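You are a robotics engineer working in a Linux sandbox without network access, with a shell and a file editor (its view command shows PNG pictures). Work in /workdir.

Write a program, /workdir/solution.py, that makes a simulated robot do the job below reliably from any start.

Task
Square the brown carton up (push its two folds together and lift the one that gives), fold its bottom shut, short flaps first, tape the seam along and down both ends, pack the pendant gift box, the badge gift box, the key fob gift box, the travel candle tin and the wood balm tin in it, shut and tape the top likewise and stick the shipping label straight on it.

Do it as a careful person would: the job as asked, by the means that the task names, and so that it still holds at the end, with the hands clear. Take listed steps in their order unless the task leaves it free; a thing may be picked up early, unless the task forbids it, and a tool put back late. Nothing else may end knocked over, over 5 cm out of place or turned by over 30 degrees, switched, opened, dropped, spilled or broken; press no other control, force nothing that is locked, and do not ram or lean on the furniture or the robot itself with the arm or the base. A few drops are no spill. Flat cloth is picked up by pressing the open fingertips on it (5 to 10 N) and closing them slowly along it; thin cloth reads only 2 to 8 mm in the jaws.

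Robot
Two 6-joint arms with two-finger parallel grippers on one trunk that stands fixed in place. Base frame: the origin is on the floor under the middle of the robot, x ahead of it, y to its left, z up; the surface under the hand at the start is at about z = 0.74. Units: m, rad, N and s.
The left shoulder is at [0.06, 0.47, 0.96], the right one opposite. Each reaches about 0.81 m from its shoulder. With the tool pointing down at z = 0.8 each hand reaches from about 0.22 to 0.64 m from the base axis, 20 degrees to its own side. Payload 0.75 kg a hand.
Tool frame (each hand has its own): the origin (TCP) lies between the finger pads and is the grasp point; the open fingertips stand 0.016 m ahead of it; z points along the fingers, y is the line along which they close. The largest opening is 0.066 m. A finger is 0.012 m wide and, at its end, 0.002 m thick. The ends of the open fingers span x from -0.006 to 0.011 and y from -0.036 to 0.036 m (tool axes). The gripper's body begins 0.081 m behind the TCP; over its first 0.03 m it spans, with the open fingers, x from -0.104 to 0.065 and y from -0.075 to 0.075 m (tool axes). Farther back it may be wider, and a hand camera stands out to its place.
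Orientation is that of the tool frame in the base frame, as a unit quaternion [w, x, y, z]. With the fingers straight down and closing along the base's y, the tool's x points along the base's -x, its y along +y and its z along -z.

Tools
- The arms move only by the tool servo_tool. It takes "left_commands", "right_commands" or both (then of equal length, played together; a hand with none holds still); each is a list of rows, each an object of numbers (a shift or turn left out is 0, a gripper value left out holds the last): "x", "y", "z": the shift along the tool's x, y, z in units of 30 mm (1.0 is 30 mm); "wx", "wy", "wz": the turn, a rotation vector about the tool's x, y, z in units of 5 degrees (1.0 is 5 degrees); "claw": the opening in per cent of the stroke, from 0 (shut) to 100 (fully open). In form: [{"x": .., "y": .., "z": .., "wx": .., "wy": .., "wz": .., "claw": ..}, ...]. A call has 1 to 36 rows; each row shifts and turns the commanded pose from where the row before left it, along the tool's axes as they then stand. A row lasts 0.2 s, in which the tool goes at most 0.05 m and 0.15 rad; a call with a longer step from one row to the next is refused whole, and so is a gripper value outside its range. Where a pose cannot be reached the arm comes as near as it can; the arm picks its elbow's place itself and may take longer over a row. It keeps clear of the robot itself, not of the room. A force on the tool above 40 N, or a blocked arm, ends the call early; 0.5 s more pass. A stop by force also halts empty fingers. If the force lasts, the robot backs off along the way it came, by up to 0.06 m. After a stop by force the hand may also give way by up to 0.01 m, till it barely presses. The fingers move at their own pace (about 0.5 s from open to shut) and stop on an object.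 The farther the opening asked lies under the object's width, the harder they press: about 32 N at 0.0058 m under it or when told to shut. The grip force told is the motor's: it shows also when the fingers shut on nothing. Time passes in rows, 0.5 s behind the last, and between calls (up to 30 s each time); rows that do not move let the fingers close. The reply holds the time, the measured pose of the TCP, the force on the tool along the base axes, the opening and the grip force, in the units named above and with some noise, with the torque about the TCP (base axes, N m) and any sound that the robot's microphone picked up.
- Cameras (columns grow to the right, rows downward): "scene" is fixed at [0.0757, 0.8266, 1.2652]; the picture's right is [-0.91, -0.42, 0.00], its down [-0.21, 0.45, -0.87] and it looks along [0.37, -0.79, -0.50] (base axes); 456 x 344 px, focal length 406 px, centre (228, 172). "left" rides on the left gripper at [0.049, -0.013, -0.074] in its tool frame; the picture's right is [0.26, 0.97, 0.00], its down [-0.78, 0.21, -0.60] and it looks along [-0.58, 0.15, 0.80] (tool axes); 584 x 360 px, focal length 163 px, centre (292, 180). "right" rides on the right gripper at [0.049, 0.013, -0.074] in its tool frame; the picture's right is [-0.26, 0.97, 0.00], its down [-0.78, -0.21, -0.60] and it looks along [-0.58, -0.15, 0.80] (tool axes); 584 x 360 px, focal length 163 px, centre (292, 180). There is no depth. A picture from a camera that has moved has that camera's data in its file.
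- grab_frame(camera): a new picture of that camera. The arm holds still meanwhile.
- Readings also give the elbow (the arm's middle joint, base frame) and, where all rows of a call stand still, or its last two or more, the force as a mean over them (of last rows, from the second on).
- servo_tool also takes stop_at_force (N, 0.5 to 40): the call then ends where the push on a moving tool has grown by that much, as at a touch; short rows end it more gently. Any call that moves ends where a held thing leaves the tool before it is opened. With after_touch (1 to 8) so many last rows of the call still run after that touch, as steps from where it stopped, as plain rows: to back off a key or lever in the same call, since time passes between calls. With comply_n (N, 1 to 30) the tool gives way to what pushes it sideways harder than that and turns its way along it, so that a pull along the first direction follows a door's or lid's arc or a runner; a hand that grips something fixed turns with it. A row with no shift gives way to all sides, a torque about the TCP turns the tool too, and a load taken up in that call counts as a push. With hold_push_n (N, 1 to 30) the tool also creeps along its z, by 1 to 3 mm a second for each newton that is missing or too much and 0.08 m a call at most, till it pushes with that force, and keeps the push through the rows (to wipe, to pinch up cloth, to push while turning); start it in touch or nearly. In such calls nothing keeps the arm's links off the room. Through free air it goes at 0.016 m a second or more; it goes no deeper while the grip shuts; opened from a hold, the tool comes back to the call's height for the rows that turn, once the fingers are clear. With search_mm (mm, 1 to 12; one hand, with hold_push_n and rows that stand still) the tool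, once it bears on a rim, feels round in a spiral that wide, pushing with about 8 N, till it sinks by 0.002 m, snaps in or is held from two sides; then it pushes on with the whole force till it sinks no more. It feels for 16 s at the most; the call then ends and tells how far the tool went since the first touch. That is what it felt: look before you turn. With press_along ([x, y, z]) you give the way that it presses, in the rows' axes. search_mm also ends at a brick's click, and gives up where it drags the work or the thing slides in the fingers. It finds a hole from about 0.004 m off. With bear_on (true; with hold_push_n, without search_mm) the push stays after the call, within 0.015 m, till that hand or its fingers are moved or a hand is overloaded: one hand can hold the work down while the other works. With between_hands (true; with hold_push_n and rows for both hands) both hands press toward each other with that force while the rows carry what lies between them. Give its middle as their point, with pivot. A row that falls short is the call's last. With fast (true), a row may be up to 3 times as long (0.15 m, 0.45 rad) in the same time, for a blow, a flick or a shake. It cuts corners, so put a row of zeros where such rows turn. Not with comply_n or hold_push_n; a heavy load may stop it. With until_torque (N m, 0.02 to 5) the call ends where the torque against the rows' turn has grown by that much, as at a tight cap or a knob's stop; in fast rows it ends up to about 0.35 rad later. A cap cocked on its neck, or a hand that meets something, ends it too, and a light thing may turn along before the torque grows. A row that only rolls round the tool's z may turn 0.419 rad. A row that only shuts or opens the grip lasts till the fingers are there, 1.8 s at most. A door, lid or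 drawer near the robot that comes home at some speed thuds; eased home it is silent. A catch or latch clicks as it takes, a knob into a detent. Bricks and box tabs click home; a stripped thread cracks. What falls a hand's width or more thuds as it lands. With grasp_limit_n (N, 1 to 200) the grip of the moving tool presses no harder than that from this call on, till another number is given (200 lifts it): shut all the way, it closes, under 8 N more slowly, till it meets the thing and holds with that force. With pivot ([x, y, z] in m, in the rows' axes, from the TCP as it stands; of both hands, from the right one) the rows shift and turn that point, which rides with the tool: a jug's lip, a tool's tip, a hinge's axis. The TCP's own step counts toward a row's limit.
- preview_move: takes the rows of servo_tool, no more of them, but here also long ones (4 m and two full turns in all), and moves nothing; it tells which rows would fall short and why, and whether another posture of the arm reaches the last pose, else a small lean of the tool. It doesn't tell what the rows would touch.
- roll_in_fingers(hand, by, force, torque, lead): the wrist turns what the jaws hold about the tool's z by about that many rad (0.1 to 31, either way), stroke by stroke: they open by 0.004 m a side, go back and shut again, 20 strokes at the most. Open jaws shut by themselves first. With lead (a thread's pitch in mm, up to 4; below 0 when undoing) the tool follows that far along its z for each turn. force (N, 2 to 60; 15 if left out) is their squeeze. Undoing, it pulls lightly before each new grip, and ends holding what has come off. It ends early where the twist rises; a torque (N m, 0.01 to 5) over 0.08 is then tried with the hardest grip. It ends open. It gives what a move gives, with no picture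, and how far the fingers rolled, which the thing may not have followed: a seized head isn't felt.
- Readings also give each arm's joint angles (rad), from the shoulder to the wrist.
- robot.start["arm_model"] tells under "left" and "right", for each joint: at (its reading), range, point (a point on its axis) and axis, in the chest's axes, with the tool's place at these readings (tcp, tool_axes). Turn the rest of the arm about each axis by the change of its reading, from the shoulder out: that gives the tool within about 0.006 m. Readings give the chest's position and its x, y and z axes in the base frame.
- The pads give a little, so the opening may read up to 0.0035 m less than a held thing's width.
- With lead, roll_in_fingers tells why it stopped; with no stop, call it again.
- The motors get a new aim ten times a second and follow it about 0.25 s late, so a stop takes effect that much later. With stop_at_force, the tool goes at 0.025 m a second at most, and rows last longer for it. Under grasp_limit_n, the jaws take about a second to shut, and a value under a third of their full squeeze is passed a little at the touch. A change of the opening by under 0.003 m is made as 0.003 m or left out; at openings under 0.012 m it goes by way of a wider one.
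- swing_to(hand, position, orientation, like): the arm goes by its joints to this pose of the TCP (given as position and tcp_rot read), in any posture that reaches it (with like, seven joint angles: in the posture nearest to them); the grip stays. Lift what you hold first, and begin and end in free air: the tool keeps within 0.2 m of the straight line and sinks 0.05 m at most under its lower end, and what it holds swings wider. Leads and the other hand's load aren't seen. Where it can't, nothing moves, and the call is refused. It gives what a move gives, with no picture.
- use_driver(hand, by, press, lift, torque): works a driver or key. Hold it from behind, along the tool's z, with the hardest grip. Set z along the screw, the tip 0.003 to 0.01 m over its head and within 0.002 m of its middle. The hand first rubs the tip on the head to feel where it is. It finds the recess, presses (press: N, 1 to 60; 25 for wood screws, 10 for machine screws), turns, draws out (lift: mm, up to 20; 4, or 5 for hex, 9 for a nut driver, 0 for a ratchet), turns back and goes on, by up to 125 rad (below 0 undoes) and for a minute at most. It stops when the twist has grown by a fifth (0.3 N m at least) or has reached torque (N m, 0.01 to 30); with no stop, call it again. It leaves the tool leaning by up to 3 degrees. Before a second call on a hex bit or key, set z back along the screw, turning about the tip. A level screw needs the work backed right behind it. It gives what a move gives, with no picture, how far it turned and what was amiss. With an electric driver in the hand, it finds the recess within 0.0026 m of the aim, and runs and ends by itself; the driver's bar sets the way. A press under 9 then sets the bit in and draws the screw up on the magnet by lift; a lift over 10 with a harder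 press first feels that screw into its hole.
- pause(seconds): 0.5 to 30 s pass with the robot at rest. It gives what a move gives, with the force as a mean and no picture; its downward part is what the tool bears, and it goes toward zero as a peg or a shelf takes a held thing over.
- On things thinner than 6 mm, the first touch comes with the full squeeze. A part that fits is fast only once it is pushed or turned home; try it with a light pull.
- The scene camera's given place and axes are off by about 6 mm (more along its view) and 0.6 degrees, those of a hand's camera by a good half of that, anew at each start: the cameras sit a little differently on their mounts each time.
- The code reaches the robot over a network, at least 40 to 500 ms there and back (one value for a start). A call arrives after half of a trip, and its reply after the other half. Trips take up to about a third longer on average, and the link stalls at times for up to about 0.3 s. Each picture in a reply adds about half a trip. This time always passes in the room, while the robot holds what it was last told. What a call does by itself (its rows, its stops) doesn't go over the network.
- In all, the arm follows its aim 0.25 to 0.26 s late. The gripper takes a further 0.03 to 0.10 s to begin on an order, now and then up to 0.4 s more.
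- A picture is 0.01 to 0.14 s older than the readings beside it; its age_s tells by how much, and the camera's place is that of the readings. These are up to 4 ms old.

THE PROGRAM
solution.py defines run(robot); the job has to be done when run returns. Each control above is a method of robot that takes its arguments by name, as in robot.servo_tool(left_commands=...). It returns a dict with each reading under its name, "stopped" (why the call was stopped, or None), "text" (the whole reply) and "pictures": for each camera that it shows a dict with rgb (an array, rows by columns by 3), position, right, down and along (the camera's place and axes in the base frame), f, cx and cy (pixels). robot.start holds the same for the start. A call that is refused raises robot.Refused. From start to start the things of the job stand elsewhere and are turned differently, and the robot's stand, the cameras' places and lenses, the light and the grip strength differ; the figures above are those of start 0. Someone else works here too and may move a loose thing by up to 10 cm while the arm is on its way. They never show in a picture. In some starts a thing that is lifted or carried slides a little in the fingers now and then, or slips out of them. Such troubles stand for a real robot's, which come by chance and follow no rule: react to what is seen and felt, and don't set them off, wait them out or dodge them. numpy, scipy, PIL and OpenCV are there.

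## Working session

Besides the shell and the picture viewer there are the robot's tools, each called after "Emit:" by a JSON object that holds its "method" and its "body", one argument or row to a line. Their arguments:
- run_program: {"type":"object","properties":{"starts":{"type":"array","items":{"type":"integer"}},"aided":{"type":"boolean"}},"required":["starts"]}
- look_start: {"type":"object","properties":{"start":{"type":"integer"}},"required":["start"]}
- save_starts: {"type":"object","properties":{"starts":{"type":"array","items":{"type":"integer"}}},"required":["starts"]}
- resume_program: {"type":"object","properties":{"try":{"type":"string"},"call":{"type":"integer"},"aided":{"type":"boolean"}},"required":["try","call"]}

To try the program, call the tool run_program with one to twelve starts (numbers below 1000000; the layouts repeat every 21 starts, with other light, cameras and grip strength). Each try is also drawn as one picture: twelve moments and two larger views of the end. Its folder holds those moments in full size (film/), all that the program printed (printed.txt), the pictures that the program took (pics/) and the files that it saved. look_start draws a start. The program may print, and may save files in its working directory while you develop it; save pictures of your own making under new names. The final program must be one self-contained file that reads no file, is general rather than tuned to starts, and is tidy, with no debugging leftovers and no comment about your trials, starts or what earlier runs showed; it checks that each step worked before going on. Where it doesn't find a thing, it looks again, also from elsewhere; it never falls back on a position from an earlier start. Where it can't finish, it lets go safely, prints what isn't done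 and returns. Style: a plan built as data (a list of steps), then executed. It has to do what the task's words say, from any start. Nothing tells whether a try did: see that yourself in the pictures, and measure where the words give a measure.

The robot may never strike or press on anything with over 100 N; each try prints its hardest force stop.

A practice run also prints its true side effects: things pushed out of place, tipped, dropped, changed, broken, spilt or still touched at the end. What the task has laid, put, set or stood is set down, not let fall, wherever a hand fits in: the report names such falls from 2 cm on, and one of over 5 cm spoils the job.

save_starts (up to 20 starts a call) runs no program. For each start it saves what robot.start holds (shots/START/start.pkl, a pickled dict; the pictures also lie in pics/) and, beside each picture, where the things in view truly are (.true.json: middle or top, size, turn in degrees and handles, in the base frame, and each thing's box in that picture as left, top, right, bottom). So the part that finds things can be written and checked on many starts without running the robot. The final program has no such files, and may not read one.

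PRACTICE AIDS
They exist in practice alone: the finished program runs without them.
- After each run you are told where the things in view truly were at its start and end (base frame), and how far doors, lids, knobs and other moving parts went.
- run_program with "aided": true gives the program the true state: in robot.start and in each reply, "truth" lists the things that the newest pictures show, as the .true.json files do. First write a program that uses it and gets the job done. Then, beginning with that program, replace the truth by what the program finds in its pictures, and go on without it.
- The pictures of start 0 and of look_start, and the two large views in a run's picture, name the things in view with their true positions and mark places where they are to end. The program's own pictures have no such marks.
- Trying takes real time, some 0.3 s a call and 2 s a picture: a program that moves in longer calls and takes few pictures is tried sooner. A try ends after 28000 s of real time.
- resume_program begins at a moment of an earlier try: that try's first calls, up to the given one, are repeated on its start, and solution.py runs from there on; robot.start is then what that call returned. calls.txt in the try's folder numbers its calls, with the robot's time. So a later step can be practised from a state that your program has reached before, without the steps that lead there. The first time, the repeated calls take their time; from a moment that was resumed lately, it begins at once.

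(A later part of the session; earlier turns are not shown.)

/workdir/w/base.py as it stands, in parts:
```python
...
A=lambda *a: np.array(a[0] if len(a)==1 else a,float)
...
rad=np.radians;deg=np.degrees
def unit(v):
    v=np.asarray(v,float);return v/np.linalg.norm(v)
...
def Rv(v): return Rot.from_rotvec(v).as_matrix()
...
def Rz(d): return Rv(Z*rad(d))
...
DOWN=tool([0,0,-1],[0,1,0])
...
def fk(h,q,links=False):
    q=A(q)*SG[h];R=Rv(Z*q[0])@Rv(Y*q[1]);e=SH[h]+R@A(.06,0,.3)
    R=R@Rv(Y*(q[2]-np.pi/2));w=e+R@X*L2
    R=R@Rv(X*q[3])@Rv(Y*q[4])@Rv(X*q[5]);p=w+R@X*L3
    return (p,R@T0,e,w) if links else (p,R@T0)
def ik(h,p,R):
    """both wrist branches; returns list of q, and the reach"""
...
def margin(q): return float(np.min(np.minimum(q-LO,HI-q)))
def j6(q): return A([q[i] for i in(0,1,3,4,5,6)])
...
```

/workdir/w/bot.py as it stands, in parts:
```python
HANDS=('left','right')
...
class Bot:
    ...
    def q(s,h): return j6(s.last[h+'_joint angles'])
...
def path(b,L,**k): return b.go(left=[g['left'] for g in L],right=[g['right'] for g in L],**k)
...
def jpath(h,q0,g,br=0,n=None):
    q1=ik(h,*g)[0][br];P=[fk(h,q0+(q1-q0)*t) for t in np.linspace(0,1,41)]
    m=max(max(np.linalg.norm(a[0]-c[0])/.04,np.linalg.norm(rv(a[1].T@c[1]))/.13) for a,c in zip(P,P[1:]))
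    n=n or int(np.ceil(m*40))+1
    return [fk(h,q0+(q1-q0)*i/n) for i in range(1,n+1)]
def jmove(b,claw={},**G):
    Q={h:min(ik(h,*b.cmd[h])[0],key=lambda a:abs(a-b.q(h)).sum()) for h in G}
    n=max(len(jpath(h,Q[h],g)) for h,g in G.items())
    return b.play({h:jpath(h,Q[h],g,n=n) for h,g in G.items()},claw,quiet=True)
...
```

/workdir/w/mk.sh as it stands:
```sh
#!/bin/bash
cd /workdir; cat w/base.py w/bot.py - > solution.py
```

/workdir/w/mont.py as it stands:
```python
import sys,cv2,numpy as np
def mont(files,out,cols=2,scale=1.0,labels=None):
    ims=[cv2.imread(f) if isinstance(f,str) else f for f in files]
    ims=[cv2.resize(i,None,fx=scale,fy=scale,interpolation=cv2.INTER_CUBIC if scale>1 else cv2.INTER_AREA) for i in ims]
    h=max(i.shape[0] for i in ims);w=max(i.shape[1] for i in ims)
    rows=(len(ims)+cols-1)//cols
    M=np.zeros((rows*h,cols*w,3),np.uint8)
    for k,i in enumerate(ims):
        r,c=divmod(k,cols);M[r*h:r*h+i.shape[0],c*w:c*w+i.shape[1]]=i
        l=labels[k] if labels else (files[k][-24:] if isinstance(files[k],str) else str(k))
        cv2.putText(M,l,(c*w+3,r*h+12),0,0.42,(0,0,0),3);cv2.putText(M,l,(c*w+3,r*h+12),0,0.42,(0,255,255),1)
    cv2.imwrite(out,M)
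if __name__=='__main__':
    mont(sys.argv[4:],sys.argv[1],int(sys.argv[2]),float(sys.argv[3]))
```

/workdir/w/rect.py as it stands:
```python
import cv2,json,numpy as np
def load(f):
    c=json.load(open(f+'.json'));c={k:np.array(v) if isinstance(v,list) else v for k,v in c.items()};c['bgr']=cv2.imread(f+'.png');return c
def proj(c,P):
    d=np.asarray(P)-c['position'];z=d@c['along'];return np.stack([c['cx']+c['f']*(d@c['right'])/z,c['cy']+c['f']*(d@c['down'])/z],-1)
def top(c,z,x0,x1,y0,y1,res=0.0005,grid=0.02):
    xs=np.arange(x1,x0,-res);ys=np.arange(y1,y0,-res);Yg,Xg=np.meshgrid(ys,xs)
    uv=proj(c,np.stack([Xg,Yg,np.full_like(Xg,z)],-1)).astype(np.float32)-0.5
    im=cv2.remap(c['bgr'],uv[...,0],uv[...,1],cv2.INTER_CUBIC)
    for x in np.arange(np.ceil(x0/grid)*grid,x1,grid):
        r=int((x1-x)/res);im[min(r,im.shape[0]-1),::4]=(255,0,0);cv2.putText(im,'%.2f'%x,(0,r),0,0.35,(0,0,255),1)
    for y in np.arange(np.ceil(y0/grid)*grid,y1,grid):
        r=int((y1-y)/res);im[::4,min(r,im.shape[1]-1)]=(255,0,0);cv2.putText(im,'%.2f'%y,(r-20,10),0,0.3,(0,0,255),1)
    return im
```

```bash
cd /workdir; python3 - <<'E'
import cv2,numpy as np,glob
fs=[sorted(glob.glob(r+'/pics/*scene.png'))[-1] for r in('runs/045_start14',sorted(glob.glob('runs/*'))[-1])]
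a=[cv2.resize(cv2.imread(f)[110:270,220:350],None,fx=4,fy=4,interpolation=cv2.INTER_CUBIC) for f in fs]
cv2.imwrite('w/a.png',np.hstack(a))
E
```

```text
(no output)
```

View /workdir/w/a.png

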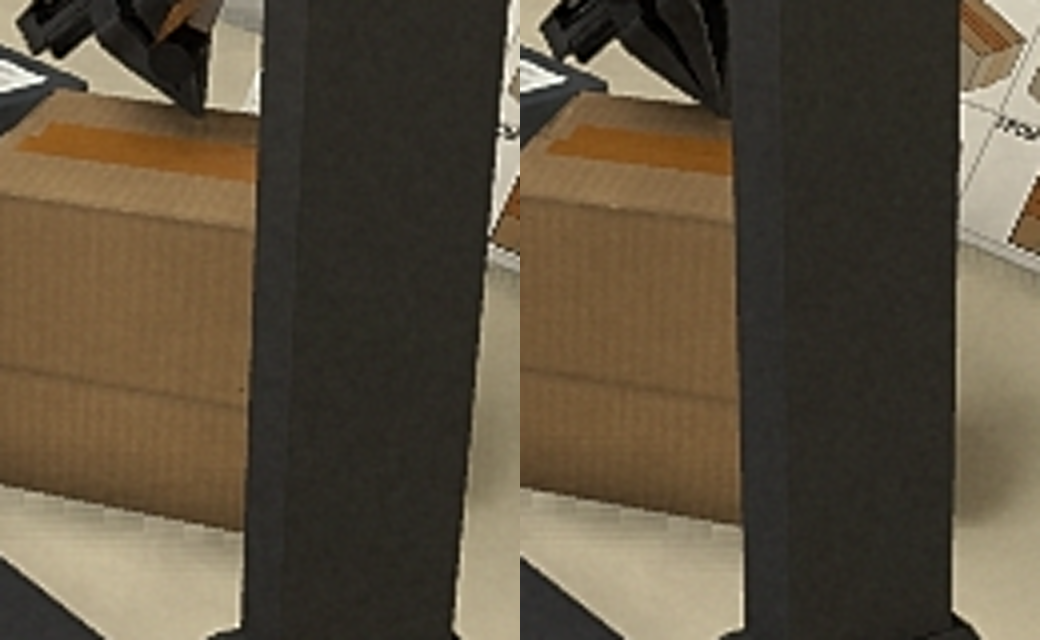

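```bash
cd /workdir; python3 - <<'E'
import sys;sys.path.insert(0,'w')
from rect import *
from mont import mont
ims=[top(load(f'shots/{i}/pics/000_scene'),.885,-.3,.3,-.7,.7,.002,.1) for i in(3,14,7)]
ims+=[top(load(f'shots/{i}/pics/000_scene'),.74,.15,1.0,-.7,.7,.002,.1) for i in(0,1,2,3,14)]
ims=[cv2.copyMakeBorder(i,0,425-i.shape[0],0,0,0) for i in ims]
mont(ims,'w/a.png',2,1.0)
E
python3 - <<'E'
import pickle,glob
for f in sorted(glob.glob('/workdir/runs/*/log.pkl')):
    m=0
    with open(f,'rb') as h:
        try:
            while 1:
                n,hd,P,d=pickle.load(h);m=max(m,d.get(hd+'_grip_force',0))
        except Exception: pass
    if m>1: print(f.split('/')[-2],m,end='; ')
E
```

```text
016_start16 2.5; 018_start16 29.0; 019_start14 21.5; 020_start14 21.3; 021_start14 21.6; 022_start14 21.5; 023_start14 21.3; 024_start14 16.6; 027_start14 16.5; 028_start14 16.7; 029_start14 16.8; 030_start14 16.8; 031_start14 7.7; 032_start14 1.3; 033_start14 21.0; 034_start14 21.3; 035_start14 16.3; 036_start14 21.2; 037_start14 21.3; 038_start14 21.6; 039_start14 21.5; 040_start14 21.5; 041_start14 21.0; 042_start14 21.3; 043_start14 21.6; 044_start14 21.3; 045_start14 21.6; 046_start14 21.5; 047_start14 21.6; 
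```

View /workdir/w/a.png

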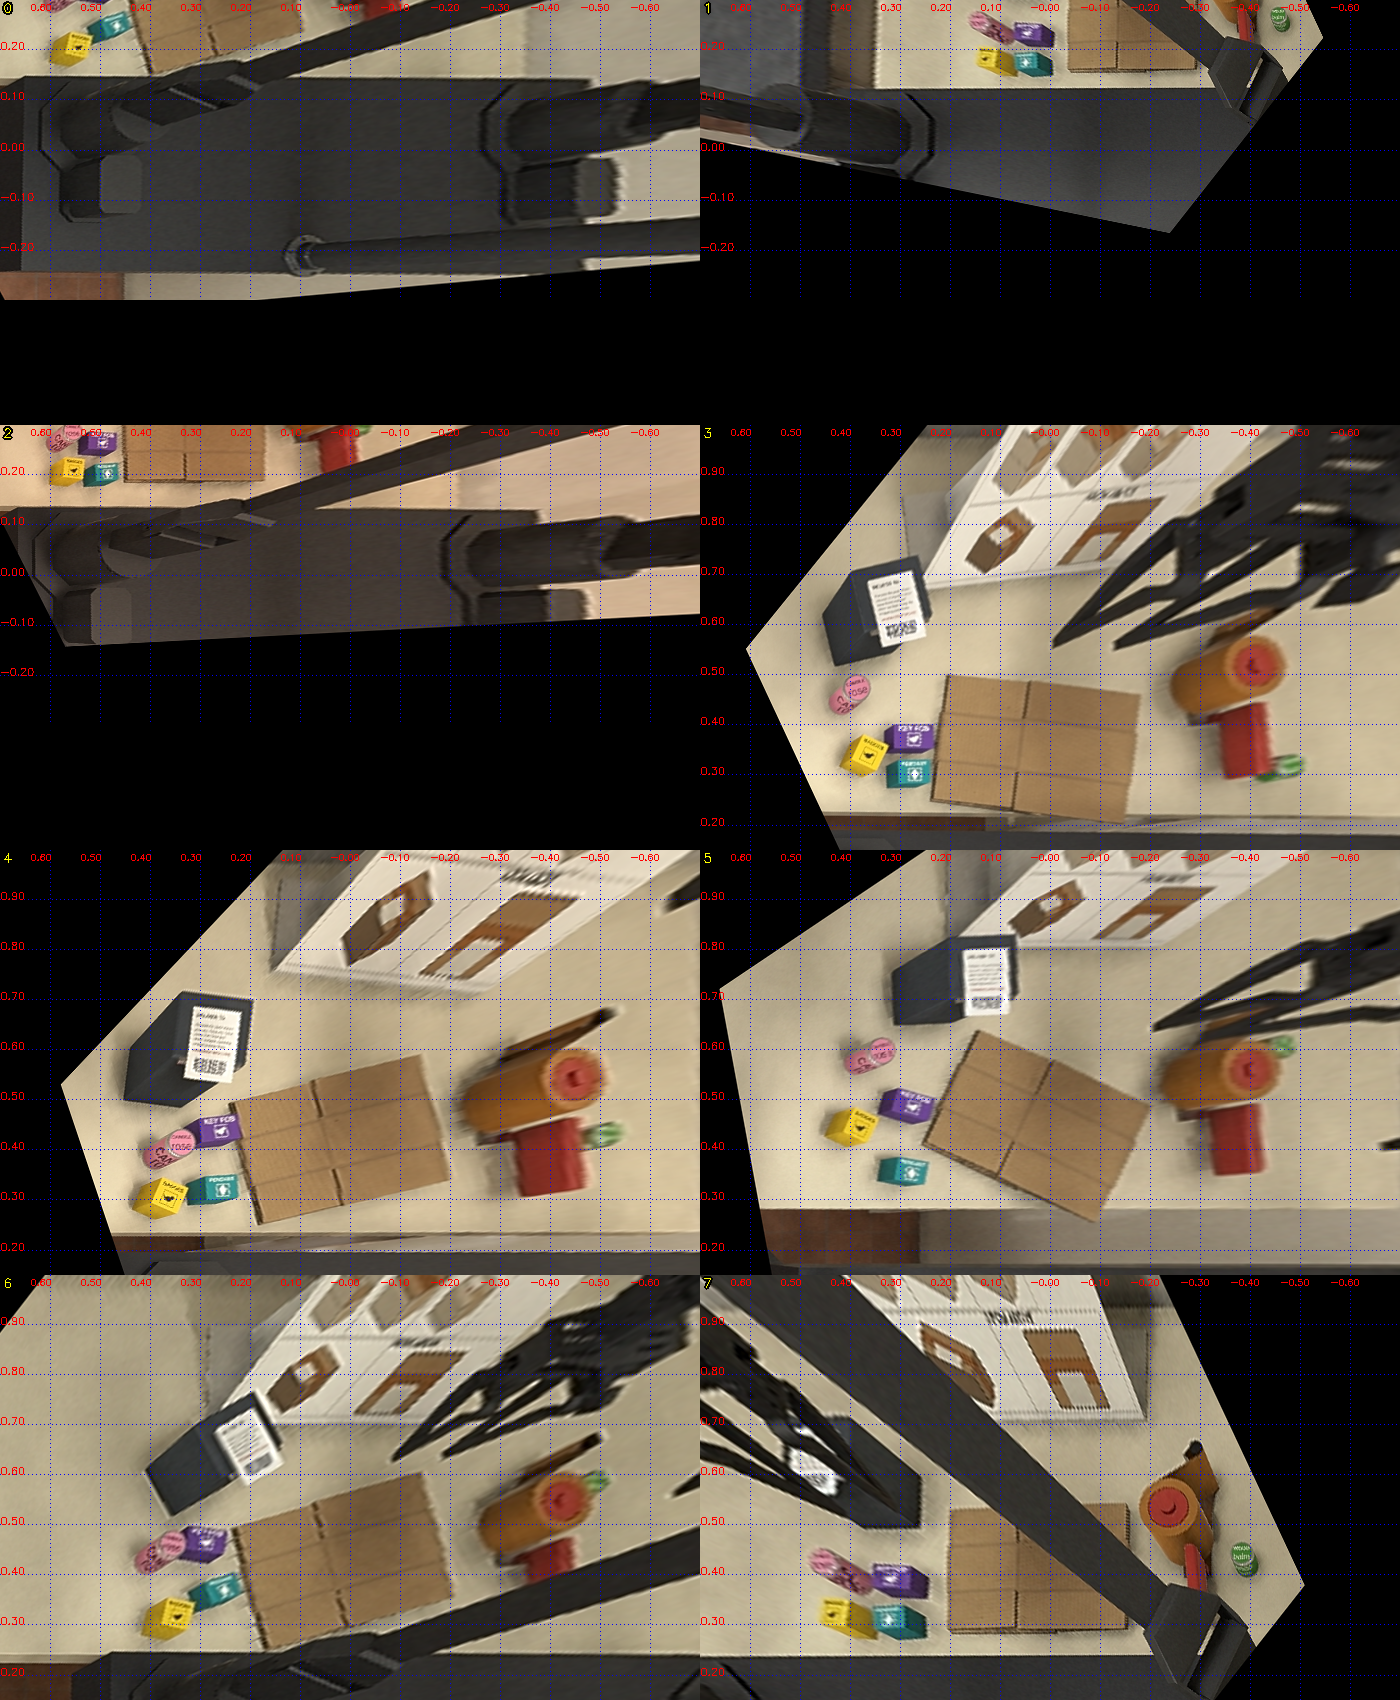

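```bash
cd /workdir; python3 - <<'E'
import cv2,glob,pickle,sys
sys.path.insert(0,'w')
from base import *
from mont import mont
fs=sorted(glob.glob('runs/046_start14/film/*'))[-3:]
mont([cv2.imread(f) for f in fs],'w/a.png',3,1.0,[f[-8:] for f in fs])
with open('runs/046_start14/log.pkl','rb') as h:
    try:
        while 1:
            n,hd,P,d=pickle.load(h)
            if n>=46:
                p,R,e,w=fk(hd,j6(d[hd+'_joint angles']),True);print(n,np.round(P[0],3),'tcp',np.round(p,3),'wrist',np.round(w,3),'r %.3f'%ik(hd,*P)[1],np.round(j6(d[hd+'_joint angles']),2),bool(d['stopped']))
    except EOFError: pass
E
```

```text
46 [0.269 0.172 1.057] tcp [0.263 0.177 1.046] wrist [0.097 0.069 1.068] r 0.548 [ 1.5   0.75  1.06  1.53 -0.92 -2.56] False
48 [0.234 0.209 0.995] tcp [0.225 0.218 0.987] wrist [0.057 0.112 1.008] r 0.576 [ 1.58  1.02  0.74  1.57 -1.   -2.83] False
49 [0.242 0.197 0.975] tcp [0.233 0.206 0.944] wrist [0.064 0.102 0.968] r 0.563 [ 1.56  1.03  0.87  1.51 -1.   -2.72] False
51 [0.241 0.199 0.972] tcp [0.231 0.208 0.944] wrist [0.064 0.102 0.967] r 0.562 [ 1.56  1.03  0.87  1.49 -0.99 -2.78] False
53 [0.255 0.19  1.003] tcp [0.245 0.199 0.918] wrist [0.078 0.094 0.95 ] r 0.556 [ 1.54  1.02  0.94  1.49 -0.96 -2.76] True
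55 [0.26  0.192 1.049] tcp [0.248 0.197 0.913] wrist [0.081 0.093 0.948] r 0.564 [ 1.53  1.02  0.95  1.51 -0.96 -2.81] True
58 [0.28  0.163 1.054] tcp [0.254 0.184 0.887] wrist [0.086 0.083 0.928] r 0.539 [ 1.52  1.02  1.03  1.49 -0.96 -2.79] True
60 [0.291 0.146 1.054] tcp [0.287 0.151 1.034] wrist [0.119 0.044 1.053] r 0.524 [ 1.46  0.68  1.24  1.41 -0.9  -2.79] False
62 [0.3   0.134 1.054] tcp [0.296 0.139 1.035] wrist [0.128 0.032 1.054] r 0.513 [ 1.44  0.64  1.3   1.38 -0.89 -2.76] False
64 [0.294 0.142 1.029] tcp [0.292 0.142 1.026] wrist [0.124 0.034 1.043] r 0.516 [ 1.44  0.66  1.31  1.35 -0.9  -2.7 ] False
66 [0.257 0.196 1.059] tcp [0.253 0.197 1.056] wrist [0.086 0.088 1.071] r 0.570 [ 1.52  0.83  0.89  1.56 -0.95 -3.01] False
```

View /workdir/w/a.png

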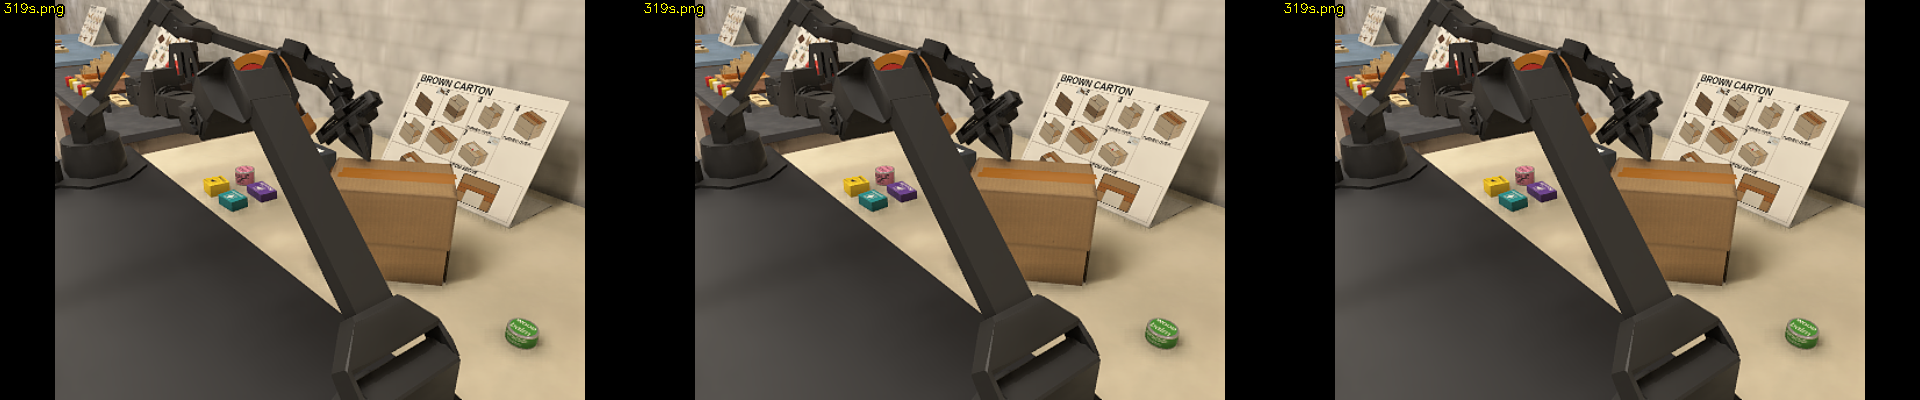

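```bash
cd /workdir; w/mk.sh <<'E'
def run(robot):
    b=Bot(robot);rng=np.random.default_rng(1);log=[]
    home={h:b.cmd[h] for h in HANDS}
    park={'left':(A(.33,.42,1.02),DOWN),'right':(A(.33,-.42,1.02),DOWN)}
    jmove(b,claw={'left':100,'right':100},**park)
    for h in HANDS:
        n=0
        while n<26:
            tilt=rng.uniform(0,60);az=rng.uniform(-180,180);roll=rng.uniform(-180,180)
            R=Rv(Rz(az)@X*rad(tilt))@Rz(roll)@DOWN;look=R@A(-.58,.15 if h=='left' else -.15,.8)
            look=unit(look+.25*R[:,0])
            if look[2]>-.6: continue
            cam=A(.425,.03,.74)+rng.normal(0,.03,3)*A(1,1,0)-look*rng.uniform(.22,.33)
            p=cam-R@A(.049,0,-.074)
            if p[2]<.86 or p[0]<.25 or p[0]>.56: continue
            Q,d=ik(h,p,R);q=Q[0]
            if d>.55 or margin(q)<.15 or q[4]<.3: continue
            P=jpath(h,b.q(h),(p,R))
            if min(a[0][2] for a in P)<.85 or max(a[0][0] for a in P)>.6: continue
            q0=ik(h,*b.cmd[h])[0][0]
            jmove(b,**{h:(p,R)});n+=1
            r=robot.grab_frame(camera=h)
            log.append(dict(h=h,q0=q0,qc=q,r={k:v for k,v in r.items() if k!='text'},last={k:v for k,v in b.last.items() if k.startswith(h)},stopped=b.last['stopped']))
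        jmove(b,**{h:park[h]})
    pickle.dump((robot.start['arm_model'],log),open('cal.pkl','wb'))
E
```

```text
(no output)
```

Emit:
{"method": "run_program", "body": {
  "starts": [14,16,7,5],
  "aided": true
}}

```text
start 14: the program ran to its end; ended at 268 s after 108 calls; force stops 0; side effects: none; picture: runs/048_start14/film.png
truly, at the start (base frame, m): brown carton middle [0.425, 0.105, 0.742], turned -90.0 degrees; pendant gift box middle [0.31, 0.295, 0.753], turned -86.0 degrees; brown carton inside top [0.38, 0.105, 0.818], turned -90.0 degrees; badge gift box middle [0.315, 0.39, 0.756], turned -96.0 degrees; key fob gift box middle [0.395, 0.3, 0.751], turned -93.0 degrees; travel candle tin middle [0.405, 0.4, 0.759], turned -90.0 degrees; wood balm tin middle [0.435, -0.39, 0.752], turned -90.0 degrees; shipping label middle [0.54, 0.34, 0.815], turned -90.0 degrees; brown carton back bottom flap middle [0.336, -0.045, 0.751], turned to 0.0 degrees (shut 90.0, open 0.0); brown carton right bottom flap middle [0.34, -0.08, 0.744], turned to -0.0 degrees (shut 90.0, open 0.0); brown carton front bottom flap middle [0.336, 0.105, 0.742], turned to 0.0 degrees (shut 90.0, open 0.0); brown carton back wall middle [0.425, -0.045, 0.751], turned to 178.0 degrees (shut 90.0, open 0.0); brown carton left bottom flap middle [0.34, 0.14, 0.748], turned to 0.0 degrees (shut 90.0, open 0.0); brown carton left wall middle [0.425, 0.14, 0.748], turned to 2.0 degrees (shut 90.0, open 0.0); brown carton back top flap middle [0.514, -0.045, 0.751], turned to 0.0 degrees (shut 90.0, open 0.0); label feeder middle [0.566, 0.34, 0.777], turned -90.0 degrees
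truly, at the end (base frame, m): pendant gift box middle [0.31, 0.295, 0.753], turned -86.0 degrees; brown carton inside top [0.38, 0.105, 0.818], turned -90.0 degrees; badge gift box middle [0.315, 0.39, 0.756], turned -96.0 degrees; key fob gift box middle [0.395, 0.3, 0.751], turned -93.0 degrees; travel candle tin middle [0.405, 0.4, 0.759], turned -90.0 degrees; wood balm tin middle [0.435, -0.39, 0.752], turned -90.0 degrees; shipping label middle [0.54, 0.34, 0.815], turned -90.0 degrees; red tape gun middle [0.449, -0.283, 0.769], turned 5.0 degrees; label feeder middle [0.566, 0.34, 0.777], turned -90.0 degrees; brown carton left bottom flap middle [0.34, 0.14, 0.748], turned to 0.0 degrees (shut 90.0, open 0.0); brown carton left wall middle [0.425, 0.14, 0.748], turned to 2.0 degrees (shut 90.0, open 0.0); brown carton front bottom flap middle [0.336, 0.105, 0.742], turned to 0.0 degrees (shut 90.0, open 0.0); brown carton left top flap middle [0.51, 0.14, 0.748], turned to 0.0 degrees (shut 90.0, open 0.0); brown carton right bottom flap middle [0.34, -0.08, 0.744], turned to -0.0 degrees (shut 90.0, open 0.0); brown carton right wall middle [0.425, -0.08, 0.744], turned to 2.0 degrees (shut 90.0, open 0.0)
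truly, parts that move: brown carton back bottom flap turns from 90 (shut) to 0 (open) degrees: 0 at the start, 0 to 0 on the way, 0 at the end; brown carton right bottom flap turns from 90 (shut) to 0 (open) degrees: -0 at the start, -0 to -0 on the way, -0 at the end; brown carton front bottom flap turns from 90 (shut) to 0 (open) degrees: 0 at the start, 0 to 0 on the way, 0 at the end; brown carton back wall turns from 90 (shut) to 0 (open) degrees: 178 at the start, 178 to 178 on the way, 178 at the end; brown carton left bottom flap turns from 90 (shut) to 0 (open) degrees: 0 at the start, 0 to 0 on the way, 0 at the end; brown carton left wall turns from 90 (shut) to 0 (open) degrees: 2 at the start, 2 to 2 on the way, 2 at the end; brown carton back top flap turns from 90 (shut) to 0 (open) degrees: 0 at the start, 0 to 0 on the way, 0 at the end; brown carton left top flap turns from 90 (shut) to 0 (open) degrees: 0 at the start, 0 to 0 on the way, 0 at the end

start 16: the program ran to its end; ended at 221 s after 108 calls; force stops 0; side effects: none; picture: runs/048_start16/film.png
truly, at the start (base frame, m): pendant gift box middle [0.31, 0.295, 0.753], turned -86.0 degrees; brown carton inside top [0.38, 0.105, 0.818], turned -90.0 degrees; badge gift box middle [0.315, 0.39, 0.756], turned -96.0 degrees; key fob gift box middle [0.395, 0.3, 0.751], turned -93.0 degrees; travel candle tin middle [0.405, 0.4, 0.759], turned -90.0 degrees; wood balm tin middle [0.435, -0.39, 0.752], turned -90.0 degrees; shipping label middle [0.54, 0.34, 0.815], turned -90.0 degrees; brown carton back bottom flap middle [0.336, -0.045, 0.751], turned to 0.0 degrees (shut 90.0, open 0.0); brown carton right bottom flap middle [0.34, -0.08, 0.744], turned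 to -0.0 degrees (shut 90.0, open 0.0); brown carton back wall middle [0.425, -0.045, 0.751], turned to 178.0 degrees (shut 90.0, open 0.0); brown carton front bottom flap middle [0.336, 0.105, 0.742], turned to 0.0 degrees (shut 90.0, open 0.0); brown carton left bottom flap middle [0.34, 0.14, 0.748], turned to 0.0 degrees (shut 90.0, open 0.0); brown carton right wall middle [0.425, -0.08, 0.744], turned to 2.0 degrees (shut 90.0, open 0.0); brown carton left wall middle [0.425, 0.14, 0.748], turned to 2.0 degrees (shut 90.0, open 0.0); label feeder middle [0.566, 0.34, 0.777], turned -90.0 degrees; brown carton back top flap middle [0.514, -0.045, 0.751], turned to 0.0 degrees (shut 90.0, open 0.0)
truly, at the end (base frame, m): pendant gift box middle [0.31, 0.295, 0.753], turned -86.0 degrees; brown carton inside top [0.38, 0.105, 0.818], turned -90.0 degrees; badge gift box middle [0.315, 0.39, 0.756], turned -96.0 degrees; key fob gift box middle [0.395, 0.3, 0.751], turned -93.0 degrees; travel candle tin middle [0.405, 0.4, 0.759], turned -90.0 degrees; wood balm tin middle [0.435, -0.39, 0.752], turned -90.0 degrees; shipping label middle [0.54, 0.34, 0.815], turned -90.0 degrees; red tape gun middle [0.449, -0.283, 0.769], turned 5.0 degrees; label feeder middle [0.566, 0.34, 0.777], turned -90.0 degrees; brown carton left bottom flap middle [0.34, 0.14, 0.748], turned to 0.0 degrees (shut 90.0, open 0.0); brown carton left wall middle [0.425, 0.14, 0.748], turned to 2.0 degrees (shut 90.0, open 0.0); brown carton front bottom flap middle [0.336, 0.105, 0.742], turned to 0.0 degrees (shut 90.0, open 0.0); brown carton left top flap middle [0.51, 0.14, 0.748], turned to 0.0 degrees (shut 90.0, open 0.0); brown carton right bottom flap middle [0.34, -0.08,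 0.744], turned to -0.0 degrees (shut 90.0, open 0.0); brown carton right wall middle [0.425, -0.08, 0.744], turned to 2.0 degrees (shut 90.0, open 0.0)
truly, parts that move: brown carton back bottom flap turns from 90 (shut) to 0 (open) degrees: 0 at the start, 0 to 0 on the way, 0 at the end; brown carton right bottom flap turns from 90 (shut) to 0 (open) degrees: -0 at the start, -0 to -0 on the way, -0 at the end; brown carton back wall turns from 90 (shut) to 0 (open) degrees: 178 at the start, 178 to 178 on the way, 178 at the end; brown carton front bottom flap turns from 90 (shut) to 0 (open) degrees: 0 at the start, 0 to 0 on the way, 0 at the end; brown carton left bottom flap turns from 90 (shut) to 0 (open) degrees: 0 at the start, 0 to 0 on the way, 0 at the end; brown carton right wall turns from 90 (shut) to 0 (open) degrees: 2 at the start, 2 to 2 on the way, 2 at the end; brown carton left wall turns from 90 (shut) to 0 (open) degrees: 2 at the start, 2 to 2 on the way, 2 at the end; brown carton back top flap turns from 90 (shut) to 0 (open) degrees: 0 at the start, 0 to 0 on the way, 0 at the end

start 7: the program ran to its end; ended at 223 s after 108 calls; force stops 0; side effects: none; picture: runs/048_start7/film.png
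truly, at the start (base frame, m): brown carton middle [0.425, 0.105, 0.742], turned -90.0 degrees; pendant gift box middle [0.31, 0.295, 0.753], turned -86.0 degrees; brown carton inside top [0.38, 0.105, 0.818], turned -90.0 degrees; badge gift box middle [0.315, 0.39, 0.756], turned -96.0 degrees; key fob gift box middle [0.395, 0.3, 0.751], turned -93.0 degrees; travel candle tin middle [0.405, 0.4, 0.759], turned -90.0 degrees; wood balm tin middle [0.435, -0.39, 0.752], turned -90.0 degrees; shipping label middle [0.54, 0.34, 0.815], turned -90.0 degrees; brown carton back bottom flap middle [0.336, -0.045, 0.751], turned to 0.0 degrees (shut 90.0, open 0.0); brown carton back wall middle [0.425, -0.045, 0.751], turned to 178.0 degrees (shut 90.0, open 0.0); label feeder middle [0.566, 0.34, 0.777], turned -90.0 degrees; brown carton front bottom flap middle [0.336, 0.105, 0.742], turned to 0.0 degrees (shut 90.0, open 0.0); brown carton back top flap middle [0.514, -0.045, 0.751], turned to 0.0 degrees (shut 90.0, open 0.0); brown carton left bottom flap middle [0.34, 0.14, 0.748], turned to 0.0 degrees (shut 90.0, open 0.0); brown carton left wall middle [0.425, 0.14, 0.748], turned to 2.0 degrees (shut 90.0, open 0.0); brown carton front top flap middle [0.514, 0.105, 0.742], turned to 0.0 degrees (shut 90.0, open 0.0)
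truly, at the end (base frame, m): brown carton middle [0.425, 0.105, 0.742], turned -90.0 degrees; pendant gift box middle [0.31, 0.295, 0.753], turned -86.0 degrees; brown carton inside top [0.38, 0.105, 0.818], turned -90.0 degrees; badge gift box middle [0.315, 0.39, 0.756], turned -96.0 degrees; key fob gift box middle [0.395, 0.3, 0.751], turned -93.0 degrees; travel candle tin middle [0.405, 0.4, 0.759], turned -90.0 degrees; wood balm tin middle [0.435, -0.39, 0.752], turned -90.0 degrees; shipping label middle [0.54, 0.34, 0.815], turned -90.0 degrees; red tape gun middle [0.449, -0.283, 0.769], turned 5.0 degrees; label feeder middle [0.566, 0.34, 0.777], turned -90.0 degrees; brown carton left bottom flap middle [0.34, 0.14, 0.748], turned to 0.0 degrees (shut 90.0, open 0.0); brown carton left wall middle [0.425, 0.14, 0.748], turned to 2.0 degrees (shut 90.0, open 0.0); brown carton front bottom flap middle [0.336, 0.105, 0.742], turned to 0.0 degrees (shut 90.0, open 0.0); brown carton left top flap middle [0.51, 0.14, 0.748], turned to 0.0 degrees (shut 90.0, open 0.0); brown carton right bottom flap middle [0.34, -0.08, 0.744], turned to -0.0 degrees (shut 90.0, open 0.0); brown carton right wall middle [0.425, -0.08, 0.744], turned to 2.0 degrees (shut 90.0, open 0.0)
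truly, parts that move: brown carton back bottom flap turns from 90 (shut) to 0 (open) degrees: 0 at the start, 0 to 0 on the way, 0 at the end; brown carton back wall turns from 90 (shut) to 0 (open) degrees: 178 at the start, 178 to 178 on the way, 178 at the end; brown carton front bottom flap turns from 90 (shut) to 0 (open) degrees: 0 at the start, 0 to 0 on the way, 0 at the end; brown carton back top flap turns from 90 (shut) to 0 (open) degrees: 0 at the start, 0 to 0 on the way, 0 at the end; brown carton left bottom flap turns from 90 (shut) to 0 (open) degrees: 0 at the start, 0 to 0 on the way, 0 at the end; brown carton left wall turns from 90 (shut) to 0 (open) degrees: 2 at the start, 2 to 2 on the way, 2 at the end; brown carton front top flap turns from 90 (shut) to 0 (open) degrees: 0 at the start, 0 to 0 on the way, 0 at the end; brown carton left top flap turns from 90 (shut) to 0 (open) degrees: 0 at the start, 0 to 0 on the way, 0 at the end

start 5: the program ran to its end; ended at 218 s after 108 calls; force stops 0; side effects: none; picture: runs/048_start5/film.png
truly, at the start (base frame, m): brown carton middle [0.425, 0.105, 0.742], turned -90.0 degrees; pendant gift box middle [0.31, 0.295, 0.753], turned -86.0 degrees; brown carton inside top [0.38, 0.105, 0.818], turned -90.0 degrees; badge gift box middle [0.315, 0.39, 0.756], turned -96.0 degrees; key fob gift box middle [0.395, 0.3, 0.751], turned -93.0 degrees; travel candle tin middle [0.405, 0.4, 0.759], turned -90.0 degrees; wood balm tin middle [0.435, -0.39, 0.752], turned -90.0 degrees; shipping label middle [0.54, 0.34, 0.815], turned -90.0 degrees; brown carton back bottom flap middle [0.336, -0.045, 0.751], turned to 0.0 degrees (shut 90.0, open 0.0); brown carton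 front bottom flap middle [0.336, 0.105, 0.742], turned to 0.0 degrees (shut 90.0, open 0.0); brown carton left bottom flap middle [0.34, 0.14, 0.748], turned to 0.0 degrees (shut 90.0, open 0.0); brown carton back wall middle [0.425, -0.045, 0.751], turned to 178.0 degrees (shut 90.0, open 0.0); brown carton left wall middle [0.425, 0.14, 0.748], turned to 2.0 degrees (shut 90.0, open 0.0); brown carton back top flap middle [0.514, -0.045, 0.751], turned to 0.0 degrees (shut 90.0, open 0.0); brown carton front top flap middle [0.514, 0.105, 0.742], turned to 0.0 degrees (shut 90.0, open 0.0); brown carton left top flap middle [0.51, 0.14, 0.748], turned to 0.0 degrees (shut 90.0, open 0.0)
truly, at the end (base frame, m): brown carton middle [0.425, 0.105, 0.742], turned -90.0 degrees; pendant gift box middle [0.31, 0.295, 0.753], turned -86.0 degrees; brown carton inside top [0.38, 0.105, 0.818], turned -90.0 degrees; badge gift box middle [0.315, 0.39, 0.756], turned -96.0 degrees; key fob gift box middle [0.395, 0.3, 0.751], turned -93.0 degrees; travel candle tin middle [0.405, 0.4, 0.759], turned -90.0 degrees; wood balm tin middle [0.435, -0.39, 0.752], turned -90.0 degrees; shipping label middle [0.54, 0.34, 0.815], turned -90.0 degrees; red tape gun middle [0.449, -0.283, 0.769], turned 5.0 degrees; label feeder middle [0.566, 0.34, 0.777], turned -90.0 degrees; brown carton left bottom flap middle [0.34, 0.14, 0.748], turned to 0.0 degrees (shut 90.0, open 0.0); brown carton left wall middle [0.425, 0.14, 0.748], turned to 2.0 degrees (shut 90.0, open 0.0); brown carton front bottom flap middle [0.336, 0.105, 0.742], turned to 0.0 degrees (shut 90.0, open 0.0); brown carton left top flap middle [0.51, 0.14, 0.748], turned to 0.0 degrees (shut 90.0, open 0.0);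 brown carton right bottom flap middle [0.34, -0.08, 0.744], turned to -0.0 degrees (shut 90.0, open 0.0); brown carton right wall middle [0.425, -0.08, 0.744], turned to 2.0 degrees (shut 90.0, open 0.0)
truly, parts that move: brown carton back bottom flap turns from 90 (shut) to 0 (open) degrees: 0 at the start, 0 to 0 on the way, 0 at the end; brown carton front bottom flap turns from 90 (shut) to 0 (open) degrees: 0 at the start, 0 to 0 on the way, 0 at the end; brown carton left bottom flap turns from 90 (shut) to 0 (open) degrees: 0 at the start, 0 to 0 on the way, 0 at the end; brown carton back wall turns from 90 (shut) to 0 (open) degrees: 178 at the start, 178 to 178 on the way, 178 at the end; brown carton left wall turns from 90 (shut) to 0 (open) degrees: 2 at the start, 2 to 2 on the way, 2 at the end; brown carton back top flap turns from 90 (shut) to 0 (open) degrees: 0 at the start, 0 to 0 on the way, 0 at the end; brown carton front top flap turns from 90 (shut) to 0 (open) degrees: 0 at the start, 0 to 0 on the way, 0 at the end; brown carton left top flap turns from 90 (shut) to 0 (open) degrees: 0 at the start, 0 to 0 on the way, 0 at the end
```

```bash
cd /workdir; ls; ls runs | tail -20; wc -l w/*.py; cat w/base.py
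```

```text
pics
runs
shots
solution.py
start0
w
032_start14
033_start14
034_start14
035_start14
036_start14
037_start14
038_start14
039_start14
040_start14
041_start14
042_start14
043_start14
044_start14
045_start14
046_start14
047_start14
048_start14
048_start16
048_start5
048_start7
   50 w/base.py
  375 w/bot.py
   15 w/g.py
   14 w/mont.py
   12 w/r.py
   14 w/rect.py
   29 w/s1.py
   19 w/s2.py
   10 w/s3.py
   17 w/stiff.py
   12 w/truth.py
   12 w/v.py
  579 total
import numpy as np, cv2, pickle, time
from scipy.spatial.transform import Rotation as Rot
A=lambda *a: np.array(a[0] if len(a)==1 else a,float)
X,Y,Z=np.eye(3)
rad=np.radians;deg=np.degrees
def unit(v):
    v=np.asarray(v,float);return v/np.linalg.norm(v)
def q2R(q): return Rot.from_quat([q[1],q[2],q[3],q[0]]).as_matrix()
def R2q(R):
    q=Rot.from_matrix(R).as_quat();return [float(q[3]),float(q[0]),float(q[1]),float(q[2])]
def rv(R): return Rot.from_matrix(R).as_rotvec()
def Rv(v): return Rot.from_rotvec(v).as_matrix()
def Rx(d): return Rv(X*rad(d))
def Ry(d): return Rv(Y*rad(d))
def Rz(d): return Rv(Z*rad(d))
def tool(z,y):
    z=unit(z);y=np.asarray(y,float);y=unit(y-z*(y@z));return np.column_stack([np.cross(y,z),y,z])
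def toolx(z,x):
    z=unit(z);x=np.asarray(x,float);x=unit(x-z*(x@z));return np.column_stack([x,np.cross(z,x),z])
DOWN=tool([0,0,-1],[0,1,0])
SH={'left':A(0.06,0.47,0.96),'right':A(0.06,-0.47,0.96)}
SG={'left':A(-1,1,1,-1,1,-1),'right':A(1,1,1,1,1,1)}
LO=A(-3.054,-1.815,0.035,-3.054,-1.833,-3.054);HI=A(3.054,1.222,3.107,3.054,2.199,3.054)
T0=np.column_stack([-Z,Y,X])
L1=np.hypot(.06,.3);A1=np.arctan2(.06,.3);L2=.3;L3=.2
def fk(h,q,links=False):
    q=A(q)*SG[h];R=Rv(Z*q[0])@Rv(Y*q[1]);e=SH[h]+R@A(.06,0,.3)
    R=R@Rv(Y*(q[2]-np.pi/2));w=e+R@X*L2
    R=R@Rv(X*q[3])@Rv(Y*q[4])@Rv(X*q[5]);p=w+R@X*L3
    return (p,R@T0,e,w) if links else (p,R@T0)
def ik(h,p,R):
    """both wrist branches; returns list of q, and the reach"""
    w=A(p)-R[:,2]*L3-SH[h];d=np.linalg.norm(w);q1=np.arctan2(w[1],w[0])
    dd=np.clip(d,0.05,L1+L2-1e-6)
    el=np.arccos(np.clip((dd*dd-L1*L1-L2*L2)/(2*L1*L2),-1,1))
    pitch=np.arctan2(-w[2],np.hypot(w[0],w[1]))-np.arctan2(L2*np.sin(el),L1+L2*np.cos(el))
    q2=pitch+np.pi/2-A1;q3=el+A1
    M=(Rv(Z*q1)@Rv(Y*(q2+q3-np.pi/2))).T@R@T0.T
    out=[]
    for s in(1,-1):
        b=s*np.arccos(np.clip(M[0,0],-1,1));a=np.arctan2(s*M[1,0],-s*M[2,0]);c=np.arctan2(s*M[0,1],s*M[0,2])
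        out.append(A(q1,q2,q3,a,b,c)*SG[h])
    return out,d
def margin(q): return float(np.min(np.minimum(q-LO,HI-q)))
def j6(q): return A([q[i] for i in(0,1,3,4,5,6)])
def jac(h,q):
    p,R=fk(h,q);J=np.zeros((6,6))
    for i in range(6):
        d=A(q).copy();d[i]+=1e-5;p2,R2=fk(h,d);J[:3,i]=(p2-p)/1e-5;J[3:,i]=rv(R2@R.T)/1e-5
    return J
```

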